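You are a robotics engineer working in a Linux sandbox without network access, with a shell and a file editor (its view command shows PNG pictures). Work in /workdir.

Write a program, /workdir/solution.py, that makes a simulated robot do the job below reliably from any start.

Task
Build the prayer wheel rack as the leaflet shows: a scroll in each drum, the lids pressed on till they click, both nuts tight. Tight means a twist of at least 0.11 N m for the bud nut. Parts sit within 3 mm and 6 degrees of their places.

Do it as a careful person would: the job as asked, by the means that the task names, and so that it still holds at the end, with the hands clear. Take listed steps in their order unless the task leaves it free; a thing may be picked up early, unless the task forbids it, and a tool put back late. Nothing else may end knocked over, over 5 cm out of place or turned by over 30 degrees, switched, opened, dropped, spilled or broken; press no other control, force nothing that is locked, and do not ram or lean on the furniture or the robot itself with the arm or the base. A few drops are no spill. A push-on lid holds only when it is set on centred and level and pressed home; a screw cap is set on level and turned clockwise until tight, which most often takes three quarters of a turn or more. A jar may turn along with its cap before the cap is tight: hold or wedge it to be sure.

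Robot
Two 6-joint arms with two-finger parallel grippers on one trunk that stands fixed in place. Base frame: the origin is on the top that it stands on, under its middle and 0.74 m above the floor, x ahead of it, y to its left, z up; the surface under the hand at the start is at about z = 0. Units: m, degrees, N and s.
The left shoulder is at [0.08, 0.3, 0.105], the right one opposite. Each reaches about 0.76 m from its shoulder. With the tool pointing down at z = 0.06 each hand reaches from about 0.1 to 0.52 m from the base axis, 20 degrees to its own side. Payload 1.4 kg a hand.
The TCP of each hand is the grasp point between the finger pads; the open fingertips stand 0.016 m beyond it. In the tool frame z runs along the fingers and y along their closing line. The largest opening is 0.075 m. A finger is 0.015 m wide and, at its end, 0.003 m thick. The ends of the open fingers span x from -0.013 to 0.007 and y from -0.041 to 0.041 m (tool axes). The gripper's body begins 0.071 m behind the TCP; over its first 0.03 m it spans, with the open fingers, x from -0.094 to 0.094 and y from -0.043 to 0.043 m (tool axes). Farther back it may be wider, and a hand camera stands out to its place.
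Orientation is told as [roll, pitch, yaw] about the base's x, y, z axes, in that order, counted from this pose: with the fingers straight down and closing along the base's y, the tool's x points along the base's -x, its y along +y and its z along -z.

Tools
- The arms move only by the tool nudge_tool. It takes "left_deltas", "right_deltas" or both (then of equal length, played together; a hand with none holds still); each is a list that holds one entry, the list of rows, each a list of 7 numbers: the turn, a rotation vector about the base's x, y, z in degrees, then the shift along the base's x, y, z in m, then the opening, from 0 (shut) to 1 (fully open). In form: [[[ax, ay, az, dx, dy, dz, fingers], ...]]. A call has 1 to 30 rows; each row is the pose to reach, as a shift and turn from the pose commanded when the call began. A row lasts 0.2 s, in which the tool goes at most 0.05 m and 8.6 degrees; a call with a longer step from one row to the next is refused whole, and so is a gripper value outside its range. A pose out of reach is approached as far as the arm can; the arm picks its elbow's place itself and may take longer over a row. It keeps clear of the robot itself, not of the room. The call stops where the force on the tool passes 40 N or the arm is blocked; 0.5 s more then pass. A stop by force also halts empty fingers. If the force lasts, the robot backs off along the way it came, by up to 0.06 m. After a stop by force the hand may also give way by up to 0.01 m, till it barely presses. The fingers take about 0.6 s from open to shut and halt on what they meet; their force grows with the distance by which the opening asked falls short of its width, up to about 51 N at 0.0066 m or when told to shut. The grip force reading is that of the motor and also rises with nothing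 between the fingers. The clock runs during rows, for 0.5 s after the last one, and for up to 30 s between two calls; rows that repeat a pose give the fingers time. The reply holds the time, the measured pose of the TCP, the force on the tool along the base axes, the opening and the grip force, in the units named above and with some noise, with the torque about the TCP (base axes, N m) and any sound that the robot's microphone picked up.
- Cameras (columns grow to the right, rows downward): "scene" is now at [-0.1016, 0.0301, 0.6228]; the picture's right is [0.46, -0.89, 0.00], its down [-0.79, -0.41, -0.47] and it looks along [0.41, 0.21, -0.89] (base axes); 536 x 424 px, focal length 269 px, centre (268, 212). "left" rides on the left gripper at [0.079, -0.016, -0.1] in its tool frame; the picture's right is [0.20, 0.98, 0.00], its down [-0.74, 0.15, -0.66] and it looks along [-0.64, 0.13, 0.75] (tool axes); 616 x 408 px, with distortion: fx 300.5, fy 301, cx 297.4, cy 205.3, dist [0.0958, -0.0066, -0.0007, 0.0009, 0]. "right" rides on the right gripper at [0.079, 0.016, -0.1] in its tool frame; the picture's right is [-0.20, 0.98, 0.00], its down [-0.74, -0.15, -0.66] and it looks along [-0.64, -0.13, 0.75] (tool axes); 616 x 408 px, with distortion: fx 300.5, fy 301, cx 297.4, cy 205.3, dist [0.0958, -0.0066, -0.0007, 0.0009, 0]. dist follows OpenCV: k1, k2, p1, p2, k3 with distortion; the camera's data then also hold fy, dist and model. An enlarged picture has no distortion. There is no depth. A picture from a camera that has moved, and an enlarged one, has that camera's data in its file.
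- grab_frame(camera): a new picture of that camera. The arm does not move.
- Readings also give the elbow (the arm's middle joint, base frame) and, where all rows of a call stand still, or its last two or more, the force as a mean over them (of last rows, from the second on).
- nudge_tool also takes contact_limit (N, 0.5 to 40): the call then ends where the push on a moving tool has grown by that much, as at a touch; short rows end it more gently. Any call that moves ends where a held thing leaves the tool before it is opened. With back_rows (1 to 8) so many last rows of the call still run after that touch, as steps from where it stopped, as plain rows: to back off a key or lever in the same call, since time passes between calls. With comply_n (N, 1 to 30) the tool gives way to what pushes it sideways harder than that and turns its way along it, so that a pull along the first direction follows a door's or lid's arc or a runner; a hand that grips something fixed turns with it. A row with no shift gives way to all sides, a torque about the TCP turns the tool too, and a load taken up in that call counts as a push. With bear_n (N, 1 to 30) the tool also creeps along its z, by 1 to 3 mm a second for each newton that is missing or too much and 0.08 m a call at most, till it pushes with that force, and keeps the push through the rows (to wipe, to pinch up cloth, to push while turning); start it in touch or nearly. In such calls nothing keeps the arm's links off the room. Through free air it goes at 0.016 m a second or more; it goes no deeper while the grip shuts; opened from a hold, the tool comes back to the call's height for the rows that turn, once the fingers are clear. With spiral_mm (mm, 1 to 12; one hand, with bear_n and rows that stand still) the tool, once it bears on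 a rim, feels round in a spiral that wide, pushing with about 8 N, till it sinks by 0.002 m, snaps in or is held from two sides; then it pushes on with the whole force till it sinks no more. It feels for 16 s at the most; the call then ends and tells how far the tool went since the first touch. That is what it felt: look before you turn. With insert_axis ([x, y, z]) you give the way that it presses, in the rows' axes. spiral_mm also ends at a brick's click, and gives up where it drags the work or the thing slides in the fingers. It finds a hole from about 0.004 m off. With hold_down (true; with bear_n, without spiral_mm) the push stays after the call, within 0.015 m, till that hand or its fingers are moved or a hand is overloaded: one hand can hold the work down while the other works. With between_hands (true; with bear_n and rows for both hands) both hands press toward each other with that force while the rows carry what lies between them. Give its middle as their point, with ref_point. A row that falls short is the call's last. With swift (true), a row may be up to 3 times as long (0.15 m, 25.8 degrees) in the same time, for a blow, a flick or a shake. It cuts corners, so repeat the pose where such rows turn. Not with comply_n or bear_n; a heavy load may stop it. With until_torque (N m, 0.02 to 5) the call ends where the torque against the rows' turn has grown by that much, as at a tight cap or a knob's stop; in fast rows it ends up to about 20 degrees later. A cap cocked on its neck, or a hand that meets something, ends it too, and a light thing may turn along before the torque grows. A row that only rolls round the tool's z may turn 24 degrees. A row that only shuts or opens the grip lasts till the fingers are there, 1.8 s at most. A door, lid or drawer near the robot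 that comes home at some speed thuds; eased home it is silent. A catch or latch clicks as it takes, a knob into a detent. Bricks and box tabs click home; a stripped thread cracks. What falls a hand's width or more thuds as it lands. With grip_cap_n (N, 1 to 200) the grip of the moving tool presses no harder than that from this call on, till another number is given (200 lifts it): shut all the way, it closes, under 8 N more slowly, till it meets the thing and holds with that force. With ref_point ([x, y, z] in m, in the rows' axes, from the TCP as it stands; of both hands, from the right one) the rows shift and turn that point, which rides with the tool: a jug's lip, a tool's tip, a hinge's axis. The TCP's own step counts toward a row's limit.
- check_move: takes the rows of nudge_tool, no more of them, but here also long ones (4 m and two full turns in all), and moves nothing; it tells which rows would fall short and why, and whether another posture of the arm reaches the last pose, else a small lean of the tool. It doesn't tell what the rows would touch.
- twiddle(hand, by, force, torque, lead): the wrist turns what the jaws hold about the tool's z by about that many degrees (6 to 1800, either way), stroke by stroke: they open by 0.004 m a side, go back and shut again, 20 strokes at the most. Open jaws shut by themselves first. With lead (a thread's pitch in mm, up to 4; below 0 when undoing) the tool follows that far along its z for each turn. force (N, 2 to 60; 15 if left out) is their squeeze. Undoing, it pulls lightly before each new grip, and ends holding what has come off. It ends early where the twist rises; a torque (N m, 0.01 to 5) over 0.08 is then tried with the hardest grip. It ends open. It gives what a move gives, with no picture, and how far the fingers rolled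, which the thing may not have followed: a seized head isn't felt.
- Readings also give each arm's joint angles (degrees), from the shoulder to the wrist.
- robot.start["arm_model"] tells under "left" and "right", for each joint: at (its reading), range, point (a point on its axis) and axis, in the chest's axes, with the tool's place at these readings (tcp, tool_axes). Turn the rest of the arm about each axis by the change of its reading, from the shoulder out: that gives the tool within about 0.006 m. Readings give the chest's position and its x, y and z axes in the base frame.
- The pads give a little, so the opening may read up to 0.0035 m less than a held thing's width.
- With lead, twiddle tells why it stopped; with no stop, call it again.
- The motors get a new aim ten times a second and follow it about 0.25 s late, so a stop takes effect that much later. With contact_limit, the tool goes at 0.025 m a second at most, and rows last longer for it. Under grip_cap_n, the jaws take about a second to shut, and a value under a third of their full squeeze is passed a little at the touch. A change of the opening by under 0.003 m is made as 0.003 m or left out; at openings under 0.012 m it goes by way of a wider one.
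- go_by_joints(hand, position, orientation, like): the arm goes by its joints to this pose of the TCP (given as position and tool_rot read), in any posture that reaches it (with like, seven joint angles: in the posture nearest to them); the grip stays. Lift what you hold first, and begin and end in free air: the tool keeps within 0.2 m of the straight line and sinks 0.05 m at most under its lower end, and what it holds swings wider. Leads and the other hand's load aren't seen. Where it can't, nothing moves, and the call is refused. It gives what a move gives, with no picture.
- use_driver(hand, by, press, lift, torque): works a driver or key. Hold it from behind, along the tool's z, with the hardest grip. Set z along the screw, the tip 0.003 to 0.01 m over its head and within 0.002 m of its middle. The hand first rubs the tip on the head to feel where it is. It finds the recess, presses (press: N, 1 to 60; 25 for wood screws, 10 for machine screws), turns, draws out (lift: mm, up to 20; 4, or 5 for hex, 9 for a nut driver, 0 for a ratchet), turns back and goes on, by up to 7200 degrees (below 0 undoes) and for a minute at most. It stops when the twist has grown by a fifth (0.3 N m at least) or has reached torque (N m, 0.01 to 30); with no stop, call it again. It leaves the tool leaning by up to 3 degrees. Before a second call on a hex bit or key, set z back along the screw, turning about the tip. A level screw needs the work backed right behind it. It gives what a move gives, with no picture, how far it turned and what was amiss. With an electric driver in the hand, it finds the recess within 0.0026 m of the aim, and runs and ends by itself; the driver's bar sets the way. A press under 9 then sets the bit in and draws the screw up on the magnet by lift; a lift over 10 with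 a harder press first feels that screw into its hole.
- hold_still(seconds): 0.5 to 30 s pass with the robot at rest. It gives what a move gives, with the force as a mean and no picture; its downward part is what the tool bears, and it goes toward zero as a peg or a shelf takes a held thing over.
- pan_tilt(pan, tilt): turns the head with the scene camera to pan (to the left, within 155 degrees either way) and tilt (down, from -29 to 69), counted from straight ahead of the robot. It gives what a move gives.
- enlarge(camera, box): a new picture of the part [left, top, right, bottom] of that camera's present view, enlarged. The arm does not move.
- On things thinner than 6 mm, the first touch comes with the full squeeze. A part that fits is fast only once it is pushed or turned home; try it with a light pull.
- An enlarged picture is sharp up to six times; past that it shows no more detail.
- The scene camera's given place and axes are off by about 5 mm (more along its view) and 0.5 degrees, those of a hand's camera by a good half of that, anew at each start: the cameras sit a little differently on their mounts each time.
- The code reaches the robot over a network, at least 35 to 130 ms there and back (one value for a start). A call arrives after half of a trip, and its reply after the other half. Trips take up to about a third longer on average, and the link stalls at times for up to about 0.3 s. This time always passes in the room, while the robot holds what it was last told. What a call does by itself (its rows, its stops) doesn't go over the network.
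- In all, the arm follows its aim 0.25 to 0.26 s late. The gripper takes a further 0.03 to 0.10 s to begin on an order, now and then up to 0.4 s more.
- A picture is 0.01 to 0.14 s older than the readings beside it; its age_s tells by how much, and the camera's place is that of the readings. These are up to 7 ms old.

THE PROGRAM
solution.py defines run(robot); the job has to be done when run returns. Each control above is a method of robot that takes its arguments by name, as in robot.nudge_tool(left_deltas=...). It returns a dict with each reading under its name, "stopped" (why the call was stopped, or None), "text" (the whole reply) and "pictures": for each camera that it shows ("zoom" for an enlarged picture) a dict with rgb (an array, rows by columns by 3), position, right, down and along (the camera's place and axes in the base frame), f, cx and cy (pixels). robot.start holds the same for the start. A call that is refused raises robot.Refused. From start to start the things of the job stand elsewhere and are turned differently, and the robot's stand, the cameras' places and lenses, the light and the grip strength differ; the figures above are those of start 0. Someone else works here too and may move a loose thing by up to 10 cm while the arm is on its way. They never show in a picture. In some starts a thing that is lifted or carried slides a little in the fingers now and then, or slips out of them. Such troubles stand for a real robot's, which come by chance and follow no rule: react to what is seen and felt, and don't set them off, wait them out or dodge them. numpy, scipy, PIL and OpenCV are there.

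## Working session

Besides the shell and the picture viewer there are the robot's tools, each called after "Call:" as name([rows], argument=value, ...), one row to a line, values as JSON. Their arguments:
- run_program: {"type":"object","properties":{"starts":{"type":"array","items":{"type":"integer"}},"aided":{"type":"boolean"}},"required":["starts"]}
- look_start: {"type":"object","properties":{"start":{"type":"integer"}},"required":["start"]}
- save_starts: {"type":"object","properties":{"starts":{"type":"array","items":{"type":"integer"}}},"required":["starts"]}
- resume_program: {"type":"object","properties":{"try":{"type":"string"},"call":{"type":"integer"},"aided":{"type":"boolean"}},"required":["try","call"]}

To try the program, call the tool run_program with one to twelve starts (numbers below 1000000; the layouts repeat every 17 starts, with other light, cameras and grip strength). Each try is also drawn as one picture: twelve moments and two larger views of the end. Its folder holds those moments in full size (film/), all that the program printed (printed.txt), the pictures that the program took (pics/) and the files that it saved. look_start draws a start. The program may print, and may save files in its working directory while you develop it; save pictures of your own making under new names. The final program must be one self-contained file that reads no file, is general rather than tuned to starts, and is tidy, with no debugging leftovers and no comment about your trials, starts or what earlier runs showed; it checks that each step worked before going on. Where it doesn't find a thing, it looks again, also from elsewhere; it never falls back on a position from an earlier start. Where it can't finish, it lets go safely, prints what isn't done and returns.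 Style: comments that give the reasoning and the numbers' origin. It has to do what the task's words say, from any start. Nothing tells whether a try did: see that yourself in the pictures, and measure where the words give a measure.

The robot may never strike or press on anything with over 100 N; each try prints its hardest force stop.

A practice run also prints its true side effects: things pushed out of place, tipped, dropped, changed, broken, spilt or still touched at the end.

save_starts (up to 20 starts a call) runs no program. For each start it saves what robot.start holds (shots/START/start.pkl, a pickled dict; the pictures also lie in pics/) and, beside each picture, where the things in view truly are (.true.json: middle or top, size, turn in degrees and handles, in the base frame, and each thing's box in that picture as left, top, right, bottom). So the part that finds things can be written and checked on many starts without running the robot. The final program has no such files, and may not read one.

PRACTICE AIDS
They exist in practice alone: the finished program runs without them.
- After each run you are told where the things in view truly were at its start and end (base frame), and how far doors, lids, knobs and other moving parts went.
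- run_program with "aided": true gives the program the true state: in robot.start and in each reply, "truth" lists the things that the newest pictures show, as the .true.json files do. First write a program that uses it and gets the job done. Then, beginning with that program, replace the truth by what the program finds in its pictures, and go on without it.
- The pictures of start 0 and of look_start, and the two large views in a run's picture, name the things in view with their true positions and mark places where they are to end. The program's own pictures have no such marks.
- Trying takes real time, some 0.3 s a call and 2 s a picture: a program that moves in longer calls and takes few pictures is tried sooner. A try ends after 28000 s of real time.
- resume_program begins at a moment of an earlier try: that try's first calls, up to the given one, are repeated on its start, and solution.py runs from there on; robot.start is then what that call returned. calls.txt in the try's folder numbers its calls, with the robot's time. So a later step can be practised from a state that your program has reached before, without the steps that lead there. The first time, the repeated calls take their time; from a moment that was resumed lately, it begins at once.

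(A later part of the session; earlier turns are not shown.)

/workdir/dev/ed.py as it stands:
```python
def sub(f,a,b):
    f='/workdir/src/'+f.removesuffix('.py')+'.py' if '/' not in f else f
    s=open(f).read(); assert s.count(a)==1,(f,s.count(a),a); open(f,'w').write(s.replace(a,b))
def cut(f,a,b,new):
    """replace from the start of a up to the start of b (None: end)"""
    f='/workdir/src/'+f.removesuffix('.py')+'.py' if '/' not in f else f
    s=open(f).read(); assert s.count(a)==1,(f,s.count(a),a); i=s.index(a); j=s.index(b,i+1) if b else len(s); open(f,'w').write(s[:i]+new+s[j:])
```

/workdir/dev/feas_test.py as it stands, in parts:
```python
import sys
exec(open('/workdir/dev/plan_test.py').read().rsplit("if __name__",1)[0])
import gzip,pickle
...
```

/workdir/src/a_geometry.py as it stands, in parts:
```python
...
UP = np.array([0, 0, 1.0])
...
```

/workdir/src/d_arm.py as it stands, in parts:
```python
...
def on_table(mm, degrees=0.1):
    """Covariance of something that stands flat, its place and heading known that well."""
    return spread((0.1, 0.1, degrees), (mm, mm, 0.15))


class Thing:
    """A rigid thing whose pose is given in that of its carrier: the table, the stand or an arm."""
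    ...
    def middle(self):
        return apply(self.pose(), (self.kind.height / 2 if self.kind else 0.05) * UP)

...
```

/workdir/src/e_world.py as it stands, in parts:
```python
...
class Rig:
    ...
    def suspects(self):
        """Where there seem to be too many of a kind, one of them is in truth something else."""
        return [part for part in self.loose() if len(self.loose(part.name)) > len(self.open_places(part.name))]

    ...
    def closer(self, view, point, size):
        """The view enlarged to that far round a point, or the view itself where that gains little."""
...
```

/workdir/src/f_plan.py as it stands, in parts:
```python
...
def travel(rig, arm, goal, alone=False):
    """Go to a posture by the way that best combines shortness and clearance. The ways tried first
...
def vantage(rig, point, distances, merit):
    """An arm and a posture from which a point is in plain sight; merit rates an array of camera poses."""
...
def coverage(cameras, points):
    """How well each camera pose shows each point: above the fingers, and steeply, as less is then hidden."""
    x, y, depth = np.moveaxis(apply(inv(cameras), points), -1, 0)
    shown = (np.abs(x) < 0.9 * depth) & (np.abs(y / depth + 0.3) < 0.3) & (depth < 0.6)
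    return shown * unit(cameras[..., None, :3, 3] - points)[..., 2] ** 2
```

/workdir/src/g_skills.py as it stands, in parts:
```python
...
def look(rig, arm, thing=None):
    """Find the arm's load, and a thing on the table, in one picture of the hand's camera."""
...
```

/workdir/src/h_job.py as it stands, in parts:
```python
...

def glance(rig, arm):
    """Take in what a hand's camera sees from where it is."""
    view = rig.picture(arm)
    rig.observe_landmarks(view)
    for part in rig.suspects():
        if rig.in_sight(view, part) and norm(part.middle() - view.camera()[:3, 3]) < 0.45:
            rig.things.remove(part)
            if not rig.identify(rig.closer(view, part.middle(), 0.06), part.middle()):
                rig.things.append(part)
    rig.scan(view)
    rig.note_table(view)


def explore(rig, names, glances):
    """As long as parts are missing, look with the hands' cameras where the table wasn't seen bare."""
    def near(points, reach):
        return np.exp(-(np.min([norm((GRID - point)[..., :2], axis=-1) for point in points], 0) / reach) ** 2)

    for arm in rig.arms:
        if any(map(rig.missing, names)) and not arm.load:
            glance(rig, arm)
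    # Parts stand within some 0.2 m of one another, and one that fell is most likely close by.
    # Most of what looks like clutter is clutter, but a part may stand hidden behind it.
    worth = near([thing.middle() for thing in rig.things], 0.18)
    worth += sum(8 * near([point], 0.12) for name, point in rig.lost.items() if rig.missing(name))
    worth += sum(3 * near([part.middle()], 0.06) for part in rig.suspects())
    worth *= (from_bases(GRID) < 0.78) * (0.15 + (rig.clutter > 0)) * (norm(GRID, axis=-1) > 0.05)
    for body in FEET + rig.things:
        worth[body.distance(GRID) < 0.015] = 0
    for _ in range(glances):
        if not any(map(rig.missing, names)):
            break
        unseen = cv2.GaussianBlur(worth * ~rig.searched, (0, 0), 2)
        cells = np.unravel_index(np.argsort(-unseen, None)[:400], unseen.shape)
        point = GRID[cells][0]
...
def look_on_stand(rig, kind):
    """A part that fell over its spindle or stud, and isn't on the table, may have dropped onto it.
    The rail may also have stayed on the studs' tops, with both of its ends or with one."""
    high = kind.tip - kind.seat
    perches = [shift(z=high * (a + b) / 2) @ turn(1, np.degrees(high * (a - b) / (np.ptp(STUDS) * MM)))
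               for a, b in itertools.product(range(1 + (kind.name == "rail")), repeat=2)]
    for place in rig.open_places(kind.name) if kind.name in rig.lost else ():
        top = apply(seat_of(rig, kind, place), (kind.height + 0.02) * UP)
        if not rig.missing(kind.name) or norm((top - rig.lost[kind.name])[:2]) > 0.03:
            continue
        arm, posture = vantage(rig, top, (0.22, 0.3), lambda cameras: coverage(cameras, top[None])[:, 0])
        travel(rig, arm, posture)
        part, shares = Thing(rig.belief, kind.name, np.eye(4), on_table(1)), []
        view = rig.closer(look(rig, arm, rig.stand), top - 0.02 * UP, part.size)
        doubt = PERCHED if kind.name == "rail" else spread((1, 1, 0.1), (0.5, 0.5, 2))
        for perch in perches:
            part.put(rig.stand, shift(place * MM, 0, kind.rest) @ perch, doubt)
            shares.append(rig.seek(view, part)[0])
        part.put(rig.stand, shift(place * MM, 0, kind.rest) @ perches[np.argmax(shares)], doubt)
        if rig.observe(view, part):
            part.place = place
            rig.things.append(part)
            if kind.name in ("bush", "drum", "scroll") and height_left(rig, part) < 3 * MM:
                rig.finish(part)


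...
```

View /tmp/o.png

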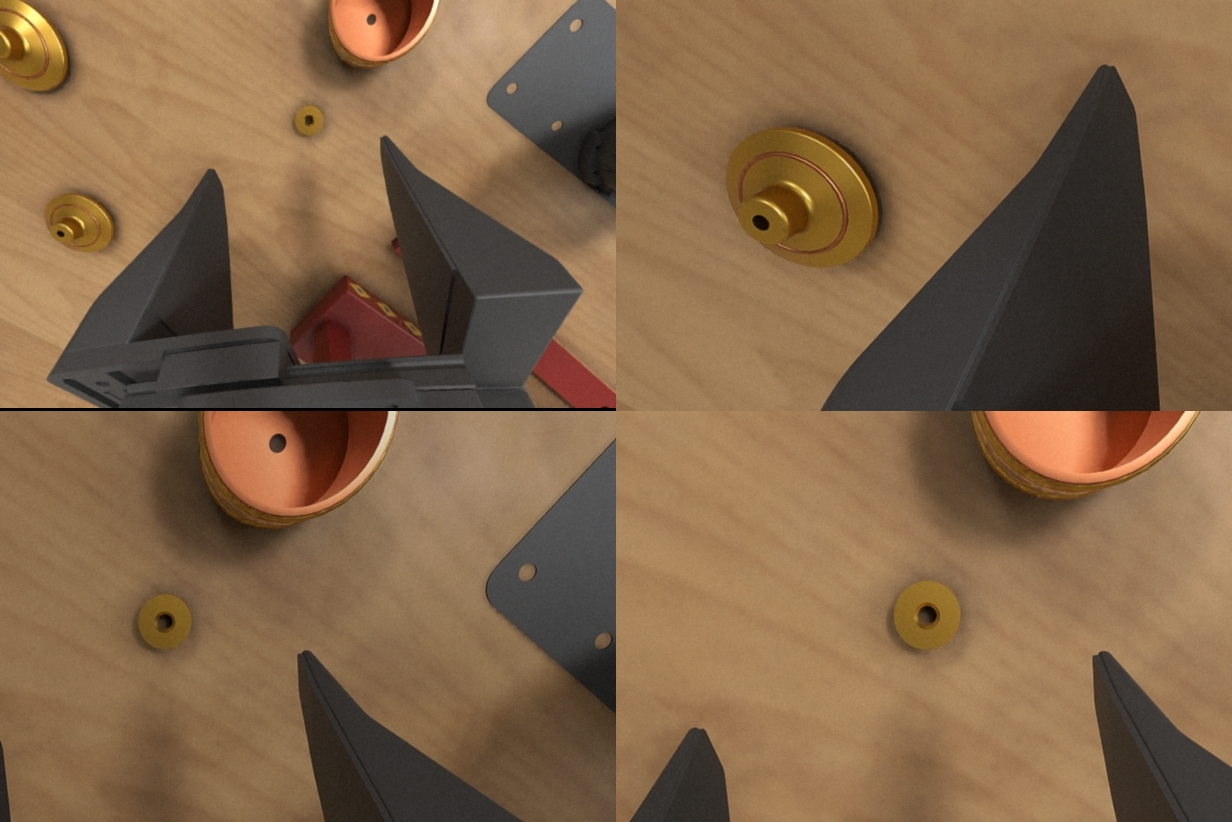

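```bash
cd /workdir; cat > /tmp/e.py <<'E'
import sys; sys.path.insert(0,'/workdir/dev')
from ed import *
sub('h_job','''    worth += sum(3 * near([part.middle()], 0.06) for part in rig.suspects())
''','')
sub('h_job','''def explore(rig, names, glances):
''','''def visit(rig, point):
    """Bring a hand to where its camera looks down on a point, and tell which arm that is."""
    arm, posture = vantage(rig, point, (0.22, 0.3), lambda cameras: coverage(cameras, point[None])[:, 0])
    travel(rig, arm, posture)
    return arm


def explore(rig, names, glances):
''')
sub('h_job','''            glance(rig, arm)
    # Parts stand within''','''            glance(rig, arm)
    for part in rig.suspects():
        if any(map(rig.missing, names)) and part in rig.suspects():
            with contextlib.suppress(Setback):
                glance(rig, visit(rig, part.middle()))
    # Parts stand within''')
sub('h_job','''        arm, posture = vantage(rig, top, (0.22, 0.3), lambda cameras: coverage(cameras, top[None])[:, 0])
        travel(rig, arm, posture)
        part, shares = Thing(rig.belief, kind.name, np.eye(4), on_table(1)), []
        view = rig.closer(look(rig, arm, rig.stand), top - 0.02 * UP, part.size)
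''','''        part, shares = Thing(rig.belief, kind.name, np.eye(4), on_table(1)), []
        view = rig.closer(look(rig, visit(rig, top), rig.stand), top - 0.02 * UP, part.size)
''')
E
python /tmp/e.py; cat src/a_geometry.py src/c_models.py
```

```text
import contextlib
import copy
import itertools
import re

import cv2
import numpy as np
from scipy.spatial.transform import Rotation

inv, norm = np.linalg.inv, np.linalg.norm
MM = 1e-3
UP = np.array([0, 0, 1.0])


# ---------------------------------------------------------------------------------------------
# Rigid motions. A pose is a 4 x 4 matrix; a small step is (rotation vector in rad, shift in m).
# ---------------------------------------------------------------------------------------------

def unit(v):
    return v / np.maximum(norm(v, axis=-1, keepdims=True), 1e-12)


def ramp(x, lo, hi):
    return np.clip((x - lo) / (hi - lo), 0, 1)


def shift(x=0.0, y=0.0, z=0.0):
    T = np.eye(4)
    T[:3, 3] = x, y, z
    return T


def turn(axis, degrees):
    """Rotation about axis 0, 1 or 2; an array of angles gives an array of poses."""
    a = np.radians(degrees)
    i, j = (axis + 1) % 3, (axis + 2) % 3
    T = np.zeros(np.shape(a) + (4, 4))
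    T[..., axis, axis] = T[..., 3, 3] = 1
    T[..., i, i] = T[..., j, j] = np.cos(a)
    T[..., j, i] = np.sin(a)
    T[..., i, j] = -np.sin(a)
    return T


def step(d):
    T = shift(*d[3:])
    T[:3, :3] = Rotation.from_rotvec(d[:3]).as_matrix()
    return T


def gap(A, B):
    """The step, in A's axes, that leads from pose A to pose B."""
    T = inv(A) @ B
    return np.r_[Rotation.from_matrix(T[:3, :3]).as_rotvec(), T[:3, 3]]


def apply(T, P):
    return np.asarray(P, float) @ np.swapaxes(T[..., :3, :3], -1, -2) + (
        T[:3, 3] if T.ndim == 2 else T[..., None, :3, 3])


def miss(T, goal, point):
    """The turn, and the shift of a point that rides with T, that lead to the goal; in the base's axes."""
    return np.r_[Rotation.from_matrix(goal[:3, :3] @ T[:3, :3].T).as_rotvec(), apply(goal, point) - apply(T, point)]


def spread(degrees, mm):
    """Covariance of a step, from standard deviations (one number or one per axis)."""
    return np.diag(np.r_[np.radians(degrees) * np.ones(3), np.multiply(mm, MM) * np.ones(3)] ** 2)


def moved_on(cov, T):
    """The covariance of a step, told in the axes of a pose T that rides with it."""
    A = np.kron(np.eye(2), T[:3, :3].T)
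    A[3:, :3] = T[:3, :3].T @ np.cross(np.eye(3), T[:3, 3]).T
    return A @ cov @ A.T


def heading(v):
    return np.degrees(np.arctan2(v[..., 1], v[..., 0]))


# ---------------------------------------------------------------------------------------------
# Arm kinematics. The lengths are those of robot.start["arm_model"]. Joints, in degrees: base,
# shoulder, elbow, wrist pitch, wrist yaw, roll, with the same signs for both arms.
# ---------------------------------------------------------------------------------------------

SIDE = {"left": 1, "right": -1}
SHOULDER, UPPER_ARM, FOREARM, ELBOW_BEND, WRIST = 0.02, 0.264, 0.25224, 13.76, 0.074
ROLL_TO_TCP = shift(0.044, 0, 0.1662)
DOWN = turn(1, 180)  # the tool at orientation [0, 0, 0]
LIMITS = np.array([[-148, -88, 14, -88, -88, -118], [148, 118, 175, 88, 88, 118]])


def base_of(hand):
    return np.array([0.06, 0.3 * SIDE[hand], 0.105])


def links(hand, q):
    """Poses of shoulder, elbow, wrist pitch, wrist yaw and TCP; q may be an array of postures."""
    q = np.asarray(q, float).T
    shoulder = shift(*base_of(hand)) @ turn(2, q[0]) @ shift(x=SHOULDER) @ turn(1, q[1])
    elbow = shoulder @ shift(z=UPPER_ARM) @ turn(1, q[2] - ELBOW_BEND)
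    pitch = elbow @ shift(z=FOREARM) @ turn(1, q[3] + ELBOW_BEND - 180)
    yaw = pitch @ shift(z=-WRIST) @ turn(0, q[4])
    return shoulder, elbow, pitch, yaw, yaw @ turn(2, q[5]) @ DOWN @ ROLL_TO_TCP


def forward(hand, q):
    return links(hand, q)[-1]


def jacobian(hand, q):
    """The TCP's turn and shift (base axes) per radian of each joint; q may be an array of postures."""
    shoulder, elbow, pitch, yaw, tool = links(hand, q)
    joints = ((shift(*base_of(hand)) + 0 * tool, 2), (shoulder, 1), (elbow, 1), (pitch, 1), (yaw, 0), (yaw, 2))
    return np.stack([np.concatenate([T[..., :3, k], np.cross(T[..., :3, k], (tool - T)[..., :3, 3])], -1)
                     for T, k in joints], -1)


def inverse(hand, T):
    """The posture (elbow up) for a TCP pose or an array of them; NaN where out of reach."""
    T = T @ inv(ROLL_TO_TCP) @ DOWN
    c = T[..., :3, 3] - base_of(hand)
    base = heading(c)
    M = turn(2, -base) @ T
    pitch = np.arctan2(M[..., 0, 2], M[..., 2, 2])
    r = np.hypot(c[..., 0], c[..., 1]) + WRIST * np.sin(pitch) - SHOULDER
    z = c[..., 2] + WRIST * np.cos(pitch)
    cosine = (r * r + z * z - UPPER_ARM ** 2 - FOREARM ** 2) / (2 * UPPER_ARM * FOREARM)
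    bend = np.arccos(np.where(np.abs(cosine) <= 1, cosine, np.nan))
    lift = np.arctan2(r, z) - np.arctan2(FOREARM * np.sin(bend), UPPER_ARM + FOREARM * np.cos(bend))
    lift, elbow = np.degrees(lift), np.degrees(bend) + ELBOW_BEND
    return np.stack([base, lift, elbow, np.degrees(pitch) + 180 - lift - elbow,
                     np.degrees(np.arcsin(np.clip(-M[..., 1, 2], -1, 1))),
                     np.degrees(np.arctan2(M[..., 1, 0], M[..., 1, 1]))], -1)


def room_in_joints(q):
    """Degrees left to the nearest joint limit; below 0 for a posture that can't be taken."""
    return np.nan_to_num(np.minimum(q - LIMITS[0], LIMITS[1] - q).min(-1), nan=-99)


def spare_reach(q):
    """How much farther the arm would reach with its elbow straight."""
    return (UPPER_ARM + FOREARM) * (1 - np.cos(np.radians(q[..., 2] - ELBOW_BEND) / 2))


def pointing(yaw, tilt):
    """Tool orientation with a level closing line, the fingers tilted from plumb toward yaw."""
    return turn(2, yaw) @ turn(1, -np.asarray(tilt)) @ DOWN


# ---------------------------------------------------------------------------------------------
# The things of the job and the robot's body, in mm. The sizes were measured by fitting these very
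# shapes to close pictures. A model's origin is the middle of its underside.
# ---------------------------------------------------------------------------------------------

SPINDLES, STUDS = (-76, 0, 76), (-128, 128)
BASE_TOP, SPINDLE_TOP, STUD_TOP = 26, 118, 131
NUT_ENTERS = 3.8  # how far a nut goes over its stud before the thread has to be turned
PRESSES = (8, 14, 20, 26, 31, 36)  # N; a lid takes 5 to 25, and the joints' friction some more
TURNS = 9  # at most; at a pitch of 1 mm the rest of the way takes about six
TIGHT = 0.19  # N m: the 0.11 that is asked for, and more than twice the readings' noise on top

SHAPES = {
    "stand": [Box((0, 0, 13.85), (290, 83.8, 24.3), bevel=2)]
    + [Box((x, 0, 66.25), (22.3, 22.3, 80.5), bevel=2) for x in STUDS]
    + [Turned([(2.7, 106.5), (2.7, 128.8), (1.6, 130.3)], "steel", x) for x in STUDS]
    + [Turned([(2.55, 26), (2.55, 114.8), (0.8, 117.7)], "steel", x, pitch=3) for x in SPINDLES],
    "bush": [Turned([(10, 0), (10, 9)], "gold", pitch=1.2), Ring(4, 9)],
    "drum": [Turned([(26.85, 40.5), (26.85, 45.9), (25.75, 48.4)], "copper", bore=23.5),
             Turned([(25.35, 0), (26.85, 2.2), (26.85, 8)], "copper", bore=23.5),
             Turned([(25.75, 8), (25.75, 40.5)], "copper", bore=23.5), Ring(23.55, 48.4), Ring(3, 0, facing=-1)],
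    "scroll": [Turned([(18.3, 0), (19.35, 1), (19.35, 36.1), (18, 37.4)], "gold"), Ring(3.45, 35.5)],
    "lid": [Turned([(26.95, 5.5), (26.95, 8.9), (9, 13.4)], "gold"), Turned([(22.1, 0), (23.3, 5.5)], "gold"),
            Turned([(9, 9), (9, 25), (7.65, 26)], "plain", pitch=1.5), Ring(3, 26), Ring(3, 0, facing=-1)],
    "rail": [Box((0, 0, 7.5), (290.3, 30.2, 15))] + [Ring(3.3, 15, x) for x in SPINDLES]
    + [Ring(3.7, 15, x) for x in STUDS],
    "nut": [Turned([(10.4, 0), (12.95, 3.2), (12.9, 11.8), (5.4, 21.8), (0.65, 27.3)], "gold", pitch=1.5),
            Ring(10.4, 0, facing=-1), Ring(3, 0, facing=-1)],
}


class Kind:
    """How one kind of part is held and where it goes. Lengths are given in mm, forces in N."""

    def __init__(self, name, places, seat, height, width, low, pad, grip, weight):
        self.name, self.places, self.grip, self.weight = name, places, grip, weight
        self.seat, self.height = seat * MM, height * MM  # its underside on the stand; its height
        self.width, self.low = width * MM, low * MM  # width where it is held; fingertips' height
        self.pad = np.array([pad[0], 0, pad[1]]) * MM  # the point of the pads that meets its axis
        self.tip = (STUD_TOP if name in ("rail", "nut") else SPINDLE_TOP) * MM
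        self.rest = self.tip - NUT_ENTERS * MM if name == "nut" else self.seat  # where it is let go


# In the leaflet's order. Drum and scroll are held high, so that they hang plumb and the scroll can
# be let well into its drum; a lid is held by its knob. The weights are from how far the arm sags.
KINDS = {kind.name: kind for kind in (
    Kind("bush", SPINDLES, 26, 9, 20, 2.5, (-1, 11), 20, 0.2),
    Kind("drum", SPINDLES, 35, 48, 52, 27, (-5, 5), 30, 1.2),
    Kind("scroll", SPINDLES, 38.2, 37, 38, 24, (-2, 10), 12, 0.45),
    Kind("lid", SPINDLES, 77, 26, 18, 15.5, (-1, 11), 30, 0.45),
    Kind("rail", (0,), 106.4, 15, 30, 3, (-2, 10), 45, 1.0),
    Kind("nut", STUDS, 121.4, 27, 25.5, 3, (-1, 11), 40, 0.7))}


def variant(kind, **changes):
    kind = copy.copy(kind)
    vars(kind).update(changes)
    return kind


def tipped(name, waist, width, rights, rests):
    """A kind of part once it has fallen over. It is then held across its waist (a height on its axis).
    Tilted by less than rights it falls back upright; otherwise it comes to one of its other rests."""
    return variant(KINDS[name], waist=waist * MM, width=width * MM, rights=rights, rests=rests)


# The rests are the tilts of the profile's faces. A part tips where its middle passes over the edge
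# of its underside; rights keeps some 5 degrees short of that.
TIPPED = {kind.name: kind for kind in (
    tipped("bush", 4.5, 20, 60, (90,)), tipped("drum", 24, 52, 43, (90, 180)), tipped("scroll", 18.7, 38, 40, (90,)),
    tipped("lid", 7.2, 54, 70, (138, 180)), tipped("nut", 7.5, 25.5, 38, (90, 128)))}
# What has rolled against something leaves no room for a finger there, and is taken by its ends.
# The fingers are flat for some 20 mm from their tips, and go no deeper than that.
ENDWISE = {name: variant(kind, width=kind.height, low=max(kind.width - 0.02, 2.5 * MM))
           for name, kind in TIPPED.items() if name in ("bush", "drum", "scroll")}


def lying(name, tilt):
    """The pose of a part whose top is tilted toward x, with its middle over the origin, touching z = 0."""
    if not tilt:
        return np.eye(4)
    T = turn(1, tilt) @ shift(z=-KINDS[name].height / 2)
    corners = [(side * r, 0, z) for s in SHAPES[name] if isinstance(s, Turned) for r, z in zip(s.r, s.z) for side in (-1, 1)]
    return shift(z=-apply(T, corners)[:, 2].min()) @ T


def assembly(done):
    """The stand's shapes with those of the finished parts, given as (name, place). The rail serves
    as a landmark too; the others only hide things, for the drums' bright bands mislead a fit."""
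    shapes = list(SHAPES["stand"])
    for name, place in done:
        if ({"bush": "drum", "scroll": "lid"}.get(name), place) not in done:  # else it is covered
            for shape in map(copy.copy, SHAPES[name]):
                shape.centre = shape.centre + (place * MM, 0, KINDS[name].seat)
                shape.colour = shape.colour if name == "rail" else None
                shapes.append(shape)
    return shapes


OPEN = 0.075
FINGER = [(15.5, -5.4, 5.5, 0, 2.8), (2.5, -17.5, 5.6, 0, 5.0), (-11.6, -30.1, 5.6, 0.85, 7.55),
          (-40.5, -56.7, 5.5, 2.7, 19.8), (-62, -85, 5.5, 3.5, 29)]


def finger_shapes(width):
    wedges = [Wedge(FINGER[i:i + 2], width, side, "black" if i < 3 else None)
              for side in (-1, 1) for i in range(4)]
    return wedges + [Box((-38, 0, -80), (106, 70 + width / MM, 40), None)]


def chain(start, end, radius, count):
    """Balls (x, y, z, radius) along a line."""
    return np.c_[np.linspace(start, end, count), np.full(count, radius)]


def hand_balls(hand, width):
    """The hand as balls in tool axes. Their radii include a margin that grows away from the tips."""
    table = np.array(FINGER)[::-1]
    balls = [[(x, side * (width / 2 / MM + 22), -67, 10)] for side in (-1, 1) for x in (-1, -85)]  # the fingers' feet
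    for z in (15.5, 9, 2.5, -4, -11.6, -19, -26, -33, -40.5, -51, -62):
        back, front, _, thick = (np.interp(z, table[:, 0], table[:, k]) for k in range(1, 5))
        for side in (-1, 1):
            y = side * (width / 2 / MM + thick / 2)
            inset = min(thick / 2, (front - back) / 4)
            balls.append(chain((back + inset, y, z), (front - inset, y, z), thick / 2 + 0.5,
                               2 + int((front - back) / max(thick, 9))))
    balls += [chain((x, -36, -84), (x, 36, -84), 17, 5) for x in (-84, -64, -44, -24, -4)]
    balls += [chain((-44, 0, -120), (-44, 0, -165), 38, 3), chain((15, 0, -125), (65, 0, -115), 12, 4),
              [(89, -16 * SIDE[hand], -111, 25)]]  # motor, the camera's stalk, the camera
    return np.vstack(balls) * MM


def part_balls(name):
    if name == "rail":
        return np.vstack([chain((-138, y, 7.5), (138, y, 7.5), 8.5, 15) for y in (-7, 7)]) * MM
    kind = KINDS[name]
    r = 0.027 if name == "lid" else kind.width / 2
    return np.array([(r * np.cos(a), r * np.sin(a), z, MM) for a in np.radians(range(0, 360, 45))
                     for z in (0, kind.height)] + [(0, 0, 0, MM)])


# The robot's own body, as large as it is taken to be by check_move, to whose answers these numbers
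# were fitted: the arms' feet and columns, and the head's post, which leans back from the origin.
FEET = [Box((60, y, 0), (62, 203, 114), bevel=15) for y in (-300, 300)]
FIXED_BALLS = np.vstack([(60, y, z, r) for y in (-300, 300) for z, r in ((45, 34), (99, 56))]
                        + [chain((16, 0, 50), (-150, 0, 440), 22, 17), chain((-16, 0, 0), (-16, 0, 27), 58, 2)]) * MM


def link_balls(hand, q):
    """Balls for the upper arm (the first six), forearm and wrist; q may be an array of postures."""
    shoulder, elbow, pitch, yaw, tool = links(hand, q)
    pieces = [(shoulder, chain((-8, 0, 40), (-8, 0, 264), 41, 6)), (elbow, chain((-55, 0, 14), (-40, 0, 75), 48, 2)),
              (elbow, chain((-32, 0, 120), (0, 0, 252), 45, 4)), (yaw, chain((0, 0, 0), (0, 0, 0), 45, 1))]
    return np.concatenate([carried(T, balls * MM) for T, balls in pieces], -2)


def carried(T, balls):
    points = apply(T, balls[:, :3])
    return np.concatenate([points, np.broadcast_to(balls[:, 3:], points.shape[:-1] + (1,))], -1)
```

```bash
cd /workdir; cat src/d_arm.py
```

```text
# ---------------------------------------------------------------------------------------------
# What is known only roughly: joint zeros, camera mounts and the things' poses share one Kalman
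# filter, so that every picture improves both the things' places and the arm that took it.
# ---------------------------------------------------------------------------------------------

class Setback(Exception):
    """A step didn't work out; the job looks again and tries anew."""


class Belief:
    def __init__(self):
        self.x, self.P = np.zeros(0), np.zeros((0, 0))

    def add(self, cov):
        slot = len(self.x) + np.arange(len(cov))
        self.x, self.P = np.pad(self.x, (0, len(cov))), np.pad(self.P, (0, len(cov)))
        self.loosen(slot, cov)
        return slot

    def loosen(self, slot, cov, keep=1.0):
        """Keep that share of what is known about these numbers, and add new doubt."""
        keep = keep * np.ones(len(slot))
        self.x[slot] *= keep
        self.P[slot] *= keep[:, None]
        self.P[:, slot] *= keep
        self.P[np.ix_(slot, slot)] += cov

    def predict(self, pose, slots):
        """For a function that gives a pose: its value, its slope and its covariance."""
        T, J, tiny = pose(), np.zeros((6, len(self.x))), 1e-5
        for i in np.unique(slots):
            self.x[i] += tiny
            J[:, i] = gap(T, pose()) / tiny
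            self.x[i] -= tiny
        return T, J, J @ self.P @ J.T + spread(0.03, 0.1)

    def learn(self, pose, J, before, T, after):
        """Take in that this pose, expected with covariance before, is T with covariance after."""
        gain = self.P @ J.T @ inv(before)
        for _ in range(3):  # repeated, since the first errors are too large for one linear step
            self.x += gain @ gap(pose(), T)
        self.P -= gain @ (before - after) @ gain.T
        self.P = (self.P + self.P.T) / 2

    def impose(self, pose, slots, T, cov):
        """Take in that a pose is T, to within the covariance cov."""
        prior, J, before = self.predict(pose, slots)
        after = inv(inv(before) + inv(cov))
        self.learn(pose, J, before, prior @ step(after @ inv(cov) @ gap(prior, T)), after)


def on_table(mm, degrees=0.1):
    """Covariance of something that stands flat, its place and heading known that well."""
    return spread((0.1, 0.1, degrees), (mm, mm, 0.15))


class Thing:
    """A rigid thing whose pose is given in that of its carrier: the table, the stand or an arm."""

    def __init__(self, belief, name, pose, cov, tilt=0):
        self.belief, self.name, self.shapes = belief, name, SHAPES[name]
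        self.size, self.slot = 0.16 if name in ("stand", "rail") else 0.045, belief.add(0 * cov)
        self.put(None, pose, cov, tilt)
        self.place, self.doubtful = None, False  # where on the stand it sits; if it may have fallen over
        self.turns = 0.0  # by how many it has been screwed down
        # Highlights lead a fit astray alike in every picture: in tilt (rad) and in distance (as a
        # share of it), and most of all on the small, faceted nut.
        shine = {"nut": 1, "stand": 0.005, "rail": 0.005}.get(name, 0.17)
        self.bias = belief.add(np.diag([0.05, 0.05, 0.022]) ** 2 * shine ** 2)

    def put(self, carrier, local, cov, tilt=0):
        """Give it a new pose. For a part that lies on the table at a tilt, that is the spot under it."""
        self.carrier, self.anchor, self.tilt = carrier, local, tilt
        self.kind, self.rest = (TIPPED if tilt else KINDS).get(self.name), lying(self.name, 0 if carrier else tilt)
        self.belief.loosen(self.slot, cov, keep=0)

    def local(self):
        return self.anchor @ step(self.belief.x[self.slot]) @ self.rest

    def middle(self):
        return apply(self.pose(), (self.kind.height / 2 if self.kind else 0.05) * UP)

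    def pose(self):
        return self.carrier.pose() @ self.local() if self.carrier else self.local()

    def distance(self, P):
        """How far points lie outside it."""
        local = apply(inv(self.pose()), P)
        return np.min([shape.distance(local) for shape in self.shapes], 0)

    def seen(self, camera):
        """Its pose before a camera as a fit would find it."""
        middle, (roll, pitch, far) = shift(z=self.kind.height / 2 if self.kind else 0), self.belief.x[self.bias]
        T = inv(camera) @ self.pose() @ middle @ step([roll, pitch, 0, 0, 0, 0])
        return shift(*far * T[:3, 3]) @ T @ inv(middle)

    def slots(self):
        return np.r_[self.slot, self.carrier.slots()] if self.carrier else self.slot


# Friction lets each joint trail its command by LAG degrees, and by LOADED more for each metre of
# lever that the arm's weight has on it (both measured by reversing). The joints' stiffness, in
# N m per radian, comes from the force readings with the fingers on the table.
LAG, LOADED = np.array([0.4, 0.2, 0.2, 0.85, 0.8, 0.85]), np.array([0, 3.6, 3.6, 2.2, 1.5, 0])
STIFFNESS = np.array([80, 80, 80, 10, 10, 10])
# What an arm's readings leave out, as standard deviations (from pictures of a known thing in many
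# postures). Fixed: the joints' zeros (degrees), their sag (degrees per metre of lever) and a shift
# of the tool (m). Changing as the arm moves: the joints' play (degrees) and a further drift (m).
ZERO, SAG, OFFSET = np.array([1.5, 2.5, 3, 4, 3, 3]), np.full(4, 4.0), np.full(3, 0.03)
PLAY, DRIFT = np.array([0.22, 0.12, 0.12, 0.2, 0.25, 0.3]), np.full(3, 0.002)


class Arm:
    """One arm. Postures q are motor readings; poses are where the tool is believed to be truly."""

    def __init__(self, rig, hand):
        self.rig, self.belief, self.hand = rig, rig.belief, hand
        # The fingertips are read to some millimetres in front of the arm, whatever the joints' errors.
        front = inverse(hand, shift(0.35, 0.3 * SIDE[hand], 0.1) @ DOWN)
        cov = np.diag(np.r_[ZERO, SAG, OFFSET, PLAY, DRIFT] ** 2)
        H = jacobian(hand, front)[3:] @ np.radians(self.effects(front))
        self.unknown = cov - cov @ H.T @ inv(H @ cov @ H.T + np.eye(3) * 0.007 ** 2) @ H @ cov
        self.slot = self.belief.add(self.unknown)
        self.mount = self.belief.add(spread(0.35, (2.5, 2.5, 4)))
        self.q, self.load, self.opening, self.lag = None, None, 1.0, np.zeros((2, 6))
        self.aim, self.shunned = None, []  # the pose it is working at, and those at which that failed
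        self.bumps = []  # postures in which it has met something
        self.take(rig.robot.start)
        self.command, self.told, self.adrift = self.q.copy(), self.reading, False
        self.lens = inv(self.reading) @ View(rig.robot.start["pictures"][hand]).told

    def take(self, reply):
        """Take over the readings of a reply."""
        j, side = reply[self.hand + "_joint angles"], SIDE[self.hand]
        q = np.array([-side * j[0], j[1], j[3], j[4], side * (j[5] - 90), side * j[6]])
        self.reading = shift(*reply[self.hand + "_position"])
        self.reading[:3, :3] = Rotation.from_euler(
            "xyz", reply[self.hand + "_tool_rot"], degrees=True).as_matrix() @ DOWN[:3, :3]
        if self.q is not None and np.abs(q - self.q).max() > 0.15:
            moved = np.abs(q - self.q)
            keep = np.exp(-np.r_[moved / 10, np.full(3, (norm(moved) / 50) ** 1.5)])
            fresh = np.r_[PLAY, DRIFT] ** 2 * (1 - keep ** 2) + np.r_[np.minimum(moved, 0.6 * PLAY), 0, 0, 0] ** 2
            self.belief.loosen(self.slot[-9:], np.diag(fresh), keep)
        self.q, self.angles, self.here, self.width = q, list(j), self.effects(q), reply[self.hand + "_gripper_width"]
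        self.force, self.torque = np.array(reply[self.hand + "_ft_force"]), np.array(reply[self.hand + "_torque"])

    def levers(self, q):
        """For each joint, the lever that the weight of the arm beyond it has on it."""
        points = [T[..., :3, 3] for T in links(self.hand, q)]
        axes = jacobian(self.hand, q)[..., :3, :]
        levers = [(np.cross(UP, np.mean(points[i + 1:], 0) - points[i]) * axes[..., i + 1]).sum(-1) for i in range(4)]
        return np.stack([0 * levers[0], *levers, 0 * levers[0]], -1)

    def leads(self, q):
        """By how much a command has to lead each joint to turn it down (first row) or up."""
        levers = self.levers(q)
        half = LAG + LOADED * np.abs(levers)
        carrying = self.bearing(q, np.zeros(3), -self.load.kind.weight) if self.load else 0
        return np.array([-half, half]) - 0.2 * LOADED * levers + carrying + self.lag

    def effects(self, q):
        """How many degrees each joint truly differs from its reading, per unit of each unknown."""
        J = jacobian(self.hand, q)
        Jt, sags = np.swapaxes(J, -1, -2), self.levers(q)[..., None, 1:5]
        shifts = np.degrees(np.linalg.solve(Jt @ J + np.eye(6) * 0.03 ** 2, Jt[..., 3:]))
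        own = np.broadcast_to(np.eye(6), J.shape)
        return np.concatenate([own, own[..., 1:5] * sags, shifts, own, shifts], -1)

    def true(self, q):
        return q + self.effects(q) @ self.belief.x[self.slot]

    def pose(self):
        return forward(self.hand, self.q + self.here @ self.belief.x[self.slot])

    def slots(self):
        return self.slot

    def balls(self, Q=None, every=1):
        """Arm and hand as they stand, or in an array of postures; the hand's balls may be thinned out."""
        true = self.true(self.q if Q is None else Q)
        hand = hand_balls(self.hand, self.width)[::-every] + [0, 0, 0, 0.002 * (every - 1)]
        return np.concatenate([link_balls(self.hand, true), carried(forward(self.hand, true), hand)], -2)

    def posture(self, T):
        """The readings at which the tool truly is at T (or at each of an array of poses)."""
        wanted = inverse(self.hand, T)
        fine = np.isfinite(wanted).all(-1)
        q = wanted[fine]
        for _ in range(5 if len(q) else 0):
            q = q + wanted[fine] - self.true(q)
        wanted[fine] = q
        return wanted

    def rows(self, commands):
        poses = forward(self.hand, commands)
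        turns = Rotation.from_matrix(poses[:, :3, :3] @ self.told[:3, :3].T).as_rotvec(degrees=True)
        for before, vector in zip(turns, turns[1:]):  # past half a turn it has to grow on, not flip
            vector[:] = min(vector, vector - 360 * unit(vector), key=lambda v: norm(v - before))
        return [np.c_[turns, poses[:, :3, 3] - self.told[:3, 3], np.full(len(poses), self.opening)].tolist()]

    def spaced(self, postures, stride=0.047, degrees=8.2, start=None):
        """The postures, with as many between them as keep each row within these steps."""
        out = [self.command if start is None else start]
        for q in postures:
            for count in itertools.count(1):
                way = np.linspace(out[-1], q, count + 1)
                T = forward(self.hand, way)
                turned = Rotation.from_matrix(T[1:, :3, :3] @ T[:-1, :3, :3].transpose(0, 2, 1)).magnitude()
                if norm(np.diff(T[:, :3, 3], axis=0), axis=1).max() <= stride and turned.max() <= np.radians(degrees):
                    break
            out += list(way[1:])
        return np.array(out[1:])

    def reachable(self, commands):
        """How many of these commands the robot would carry out before it has to keep clear of itself."""
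        reply = self.rig.call("check_move", **{self.hand + "_deltas": self.rows(commands)})
        short = re.search(r"fall short: row (\d+)", reply["text"])
        if short: log("SHORT", self.hand, len(commands), commands[int(short[1]) - 1], reply["text"][:200])  #DEV
        return int(short[1]) - 1 if short else len(commands)

    def nudge(self, commands, **options):
        reply = self.rig.call("nudge_tool", **{self.hand + "_deltas": self.rows(commands)}, **options)
        self.command, self.told = commands[-1], forward(self.hand, commands[-1])
        if reply["stopped"]:
            for arm in self.rig.arms:  # a stop resets the command of the arm at rest too
                arm.lose_track()
            raise Setback(f"the {self.hand} arm stopped: {reply['stopped']}")

    def send(self, commands, **options):
        """Give joint commands as rows, as far as the robot can follow them; tells if it could. A row
        that fell short would leave it unknown from which pose the next ones count."""
        commands = self.spaced(np.clip(commands, LIMITS[0] + 0.3, LIMITS[1] - 0.3))
        most = 30 if norm(np.array(self.rows(commands))[0, :, :3], axis=1).max() < 170 else 20
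        for part in np.array_split(commands, (len(commands) + most - 1) // most):
            count = self.reachable(part)
            if count:
                self.nudge(part[:count], **options)
            if count < len(part):
                self.adrift = True  # it may be that the command isn't where it is taken to be
                return False
        return True

    def lose_track(self):
        """Rows count from the last command, and a call that ends early leaves that near the tool."""
        self.command, self.told, self.adrift = self.q.copy(), self.reading, True

    def regain_track(self):
        """A move by joints goes to an absolute pose, so that the command is known again. Close to
        the robot's own body it is refused, and has to wait for the next time."""
        if self.adrift:
            command = self.q + max(36 - self.q[2], 0) * np.array([0, -0.5, 1, -0.5, 0, 0])  # 1 cm short of full reach
            T = forward(self.hand, command)
            angles = Rotation.from_matrix((T @ DOWN)[:3, :3]).as_euler("xyz", degrees=True)
            with contextlib.suppress(Setback):
                self.rig.call("go_by_joints", hand=self.hand, position=T[:3, 3].tolist(),
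                              orientation=angles.tolist(), like=self.angles)
                self.command, self.told, self.adrift = command, T, False
                log("regained", self.hand, self.command - self.q)  #DEV

    def follow(self, path, learn=0.35, **options):
        """Pass through postures. Each joint's command leads by its friction lag, so that it arrives.
        In free air the lags are corrected by the share learn of what is left, and a path that can't
        be followed is a Setback. With learn = 0 the arm may meet something, and goes as far as it can."""
        within = np.logical_and.accumulate(room_in_joints(np.array(path)) > 0)
        if learn and not within.all():
            raise Setback("a pose is out of reach")
        path = np.vstack([self.q, np.array(path)[within]])
        lead, commands, way, true = self.command - self.q, [self.command], np.zeros(6), self.true(path)
        for i in range(1, len(path)):
            ahead = true[i:] - true[i - 1]
            far = np.abs(ahead) > 0.12  # a joint with less to go is better left where it sticks
            first = np.sign(ahead[far.argmax(0), range(6)]) * far.any(0)
            way = np.where(first != 0, first, way)
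            lead = np.where(way == 0, lead, np.where(way > 0, *self.leads(path[i])[::-1]))
            commands.append(path[i] + lead - np.where(way != 0, 0, true[i] - true[0]))
        whole = self.send(commands[1:] + commands[-1:], **options)
        left = path[-1] - self.q
        log("follow", self.hand, "miss", -left, "mm", (forward(self.hand, self.q) - forward(self.hand, path[-1]))[:3, 3] / MM, "way", way, "" if whole and within.all() else "CUT")  #DEV
        if learn:
            error = gap(forward(self.hand, self.q), forward(self.hand, path[-1]))
            if not whole or norm(error[:3]) > np.radians(4) or norm(error[3:]) > 0.02:
                raise Setback(f"the {self.hand} arm fell short")
            for j in np.flatnonzero((true[-1] - true[max(len(true) - 3, 0)]) * way > 0.45):
                side = int(way[j] > 0)
                self.lag[side, j] = np.clip(self.lag[side, j] + learn * np.clip(left[j], -1, 1), -0.8, 0.8)

    def line(self, goal, stride=0.012, learn=0.35):
        """Take the tool straight to a pose, by that far a row."""
        start = self.pose()
        d = gap(start, goal)
        count = int(max(norm(d[3:]) / stride, norm(d[:3]) / (3 * stride))) + 1
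        self.follow(self.posture(np.array([start @ step(d * t) for t in np.linspace(0, 1, count + 1)[1:]])), learn)

    def swing(self, postures):
        """Go through postures by the joints, easing off at the end so as not to overshoot."""
        path = self.spaced(postures, 0.04, 7.5, self.q)
        last = np.vstack([self.q, path])[-2]
        self.follow(np.vstack([path[:-1], last + 0.6 * (path[-1] - last), path[-1]]))

    def settle(self, goal):
        """Arrive at a pose to about 0.5 mm. Small steps are lost in the friction, so the tool backs
        off upward and comes in with every joint turning, each the way it goes on as the tool sinks."""
        q, above = self.posture(np.array([goal, shift(z=5 * MM) @ goal]))
        side = np.where(np.abs(above - q) > 0.05, np.sign(above - q), np.where(self.command > self.q, -1, 1))
        back = side * np.maximum(np.abs(above - q), 0.6)
        self.follow([q + back, q + back, q + back / 2, q], learn=0.6)

    def bearing(self, q, point, force):
        """What has to be added to a command for a point of the tool to bear down with that force."""
        lever = forward(self.hand, self.true(q))[..., :3, :3] @ point
        wrench = -force * np.concatenate([np.cross(lever, UP), UP + 0 * lever], -1)
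        return np.degrees((wrench[..., None] * jacobian(self.hand, self.true(q))).sum(-2) / STIFFNESS)

    def set_fingers(self, width, force=None):
        """Open to a width, or with a width of 0 grip with that force."""
        self.opening = min(width / OPEN, 1.0)
        self.nudge(self.command[None], **({"grip_cap_n": force} if force else {}))
```

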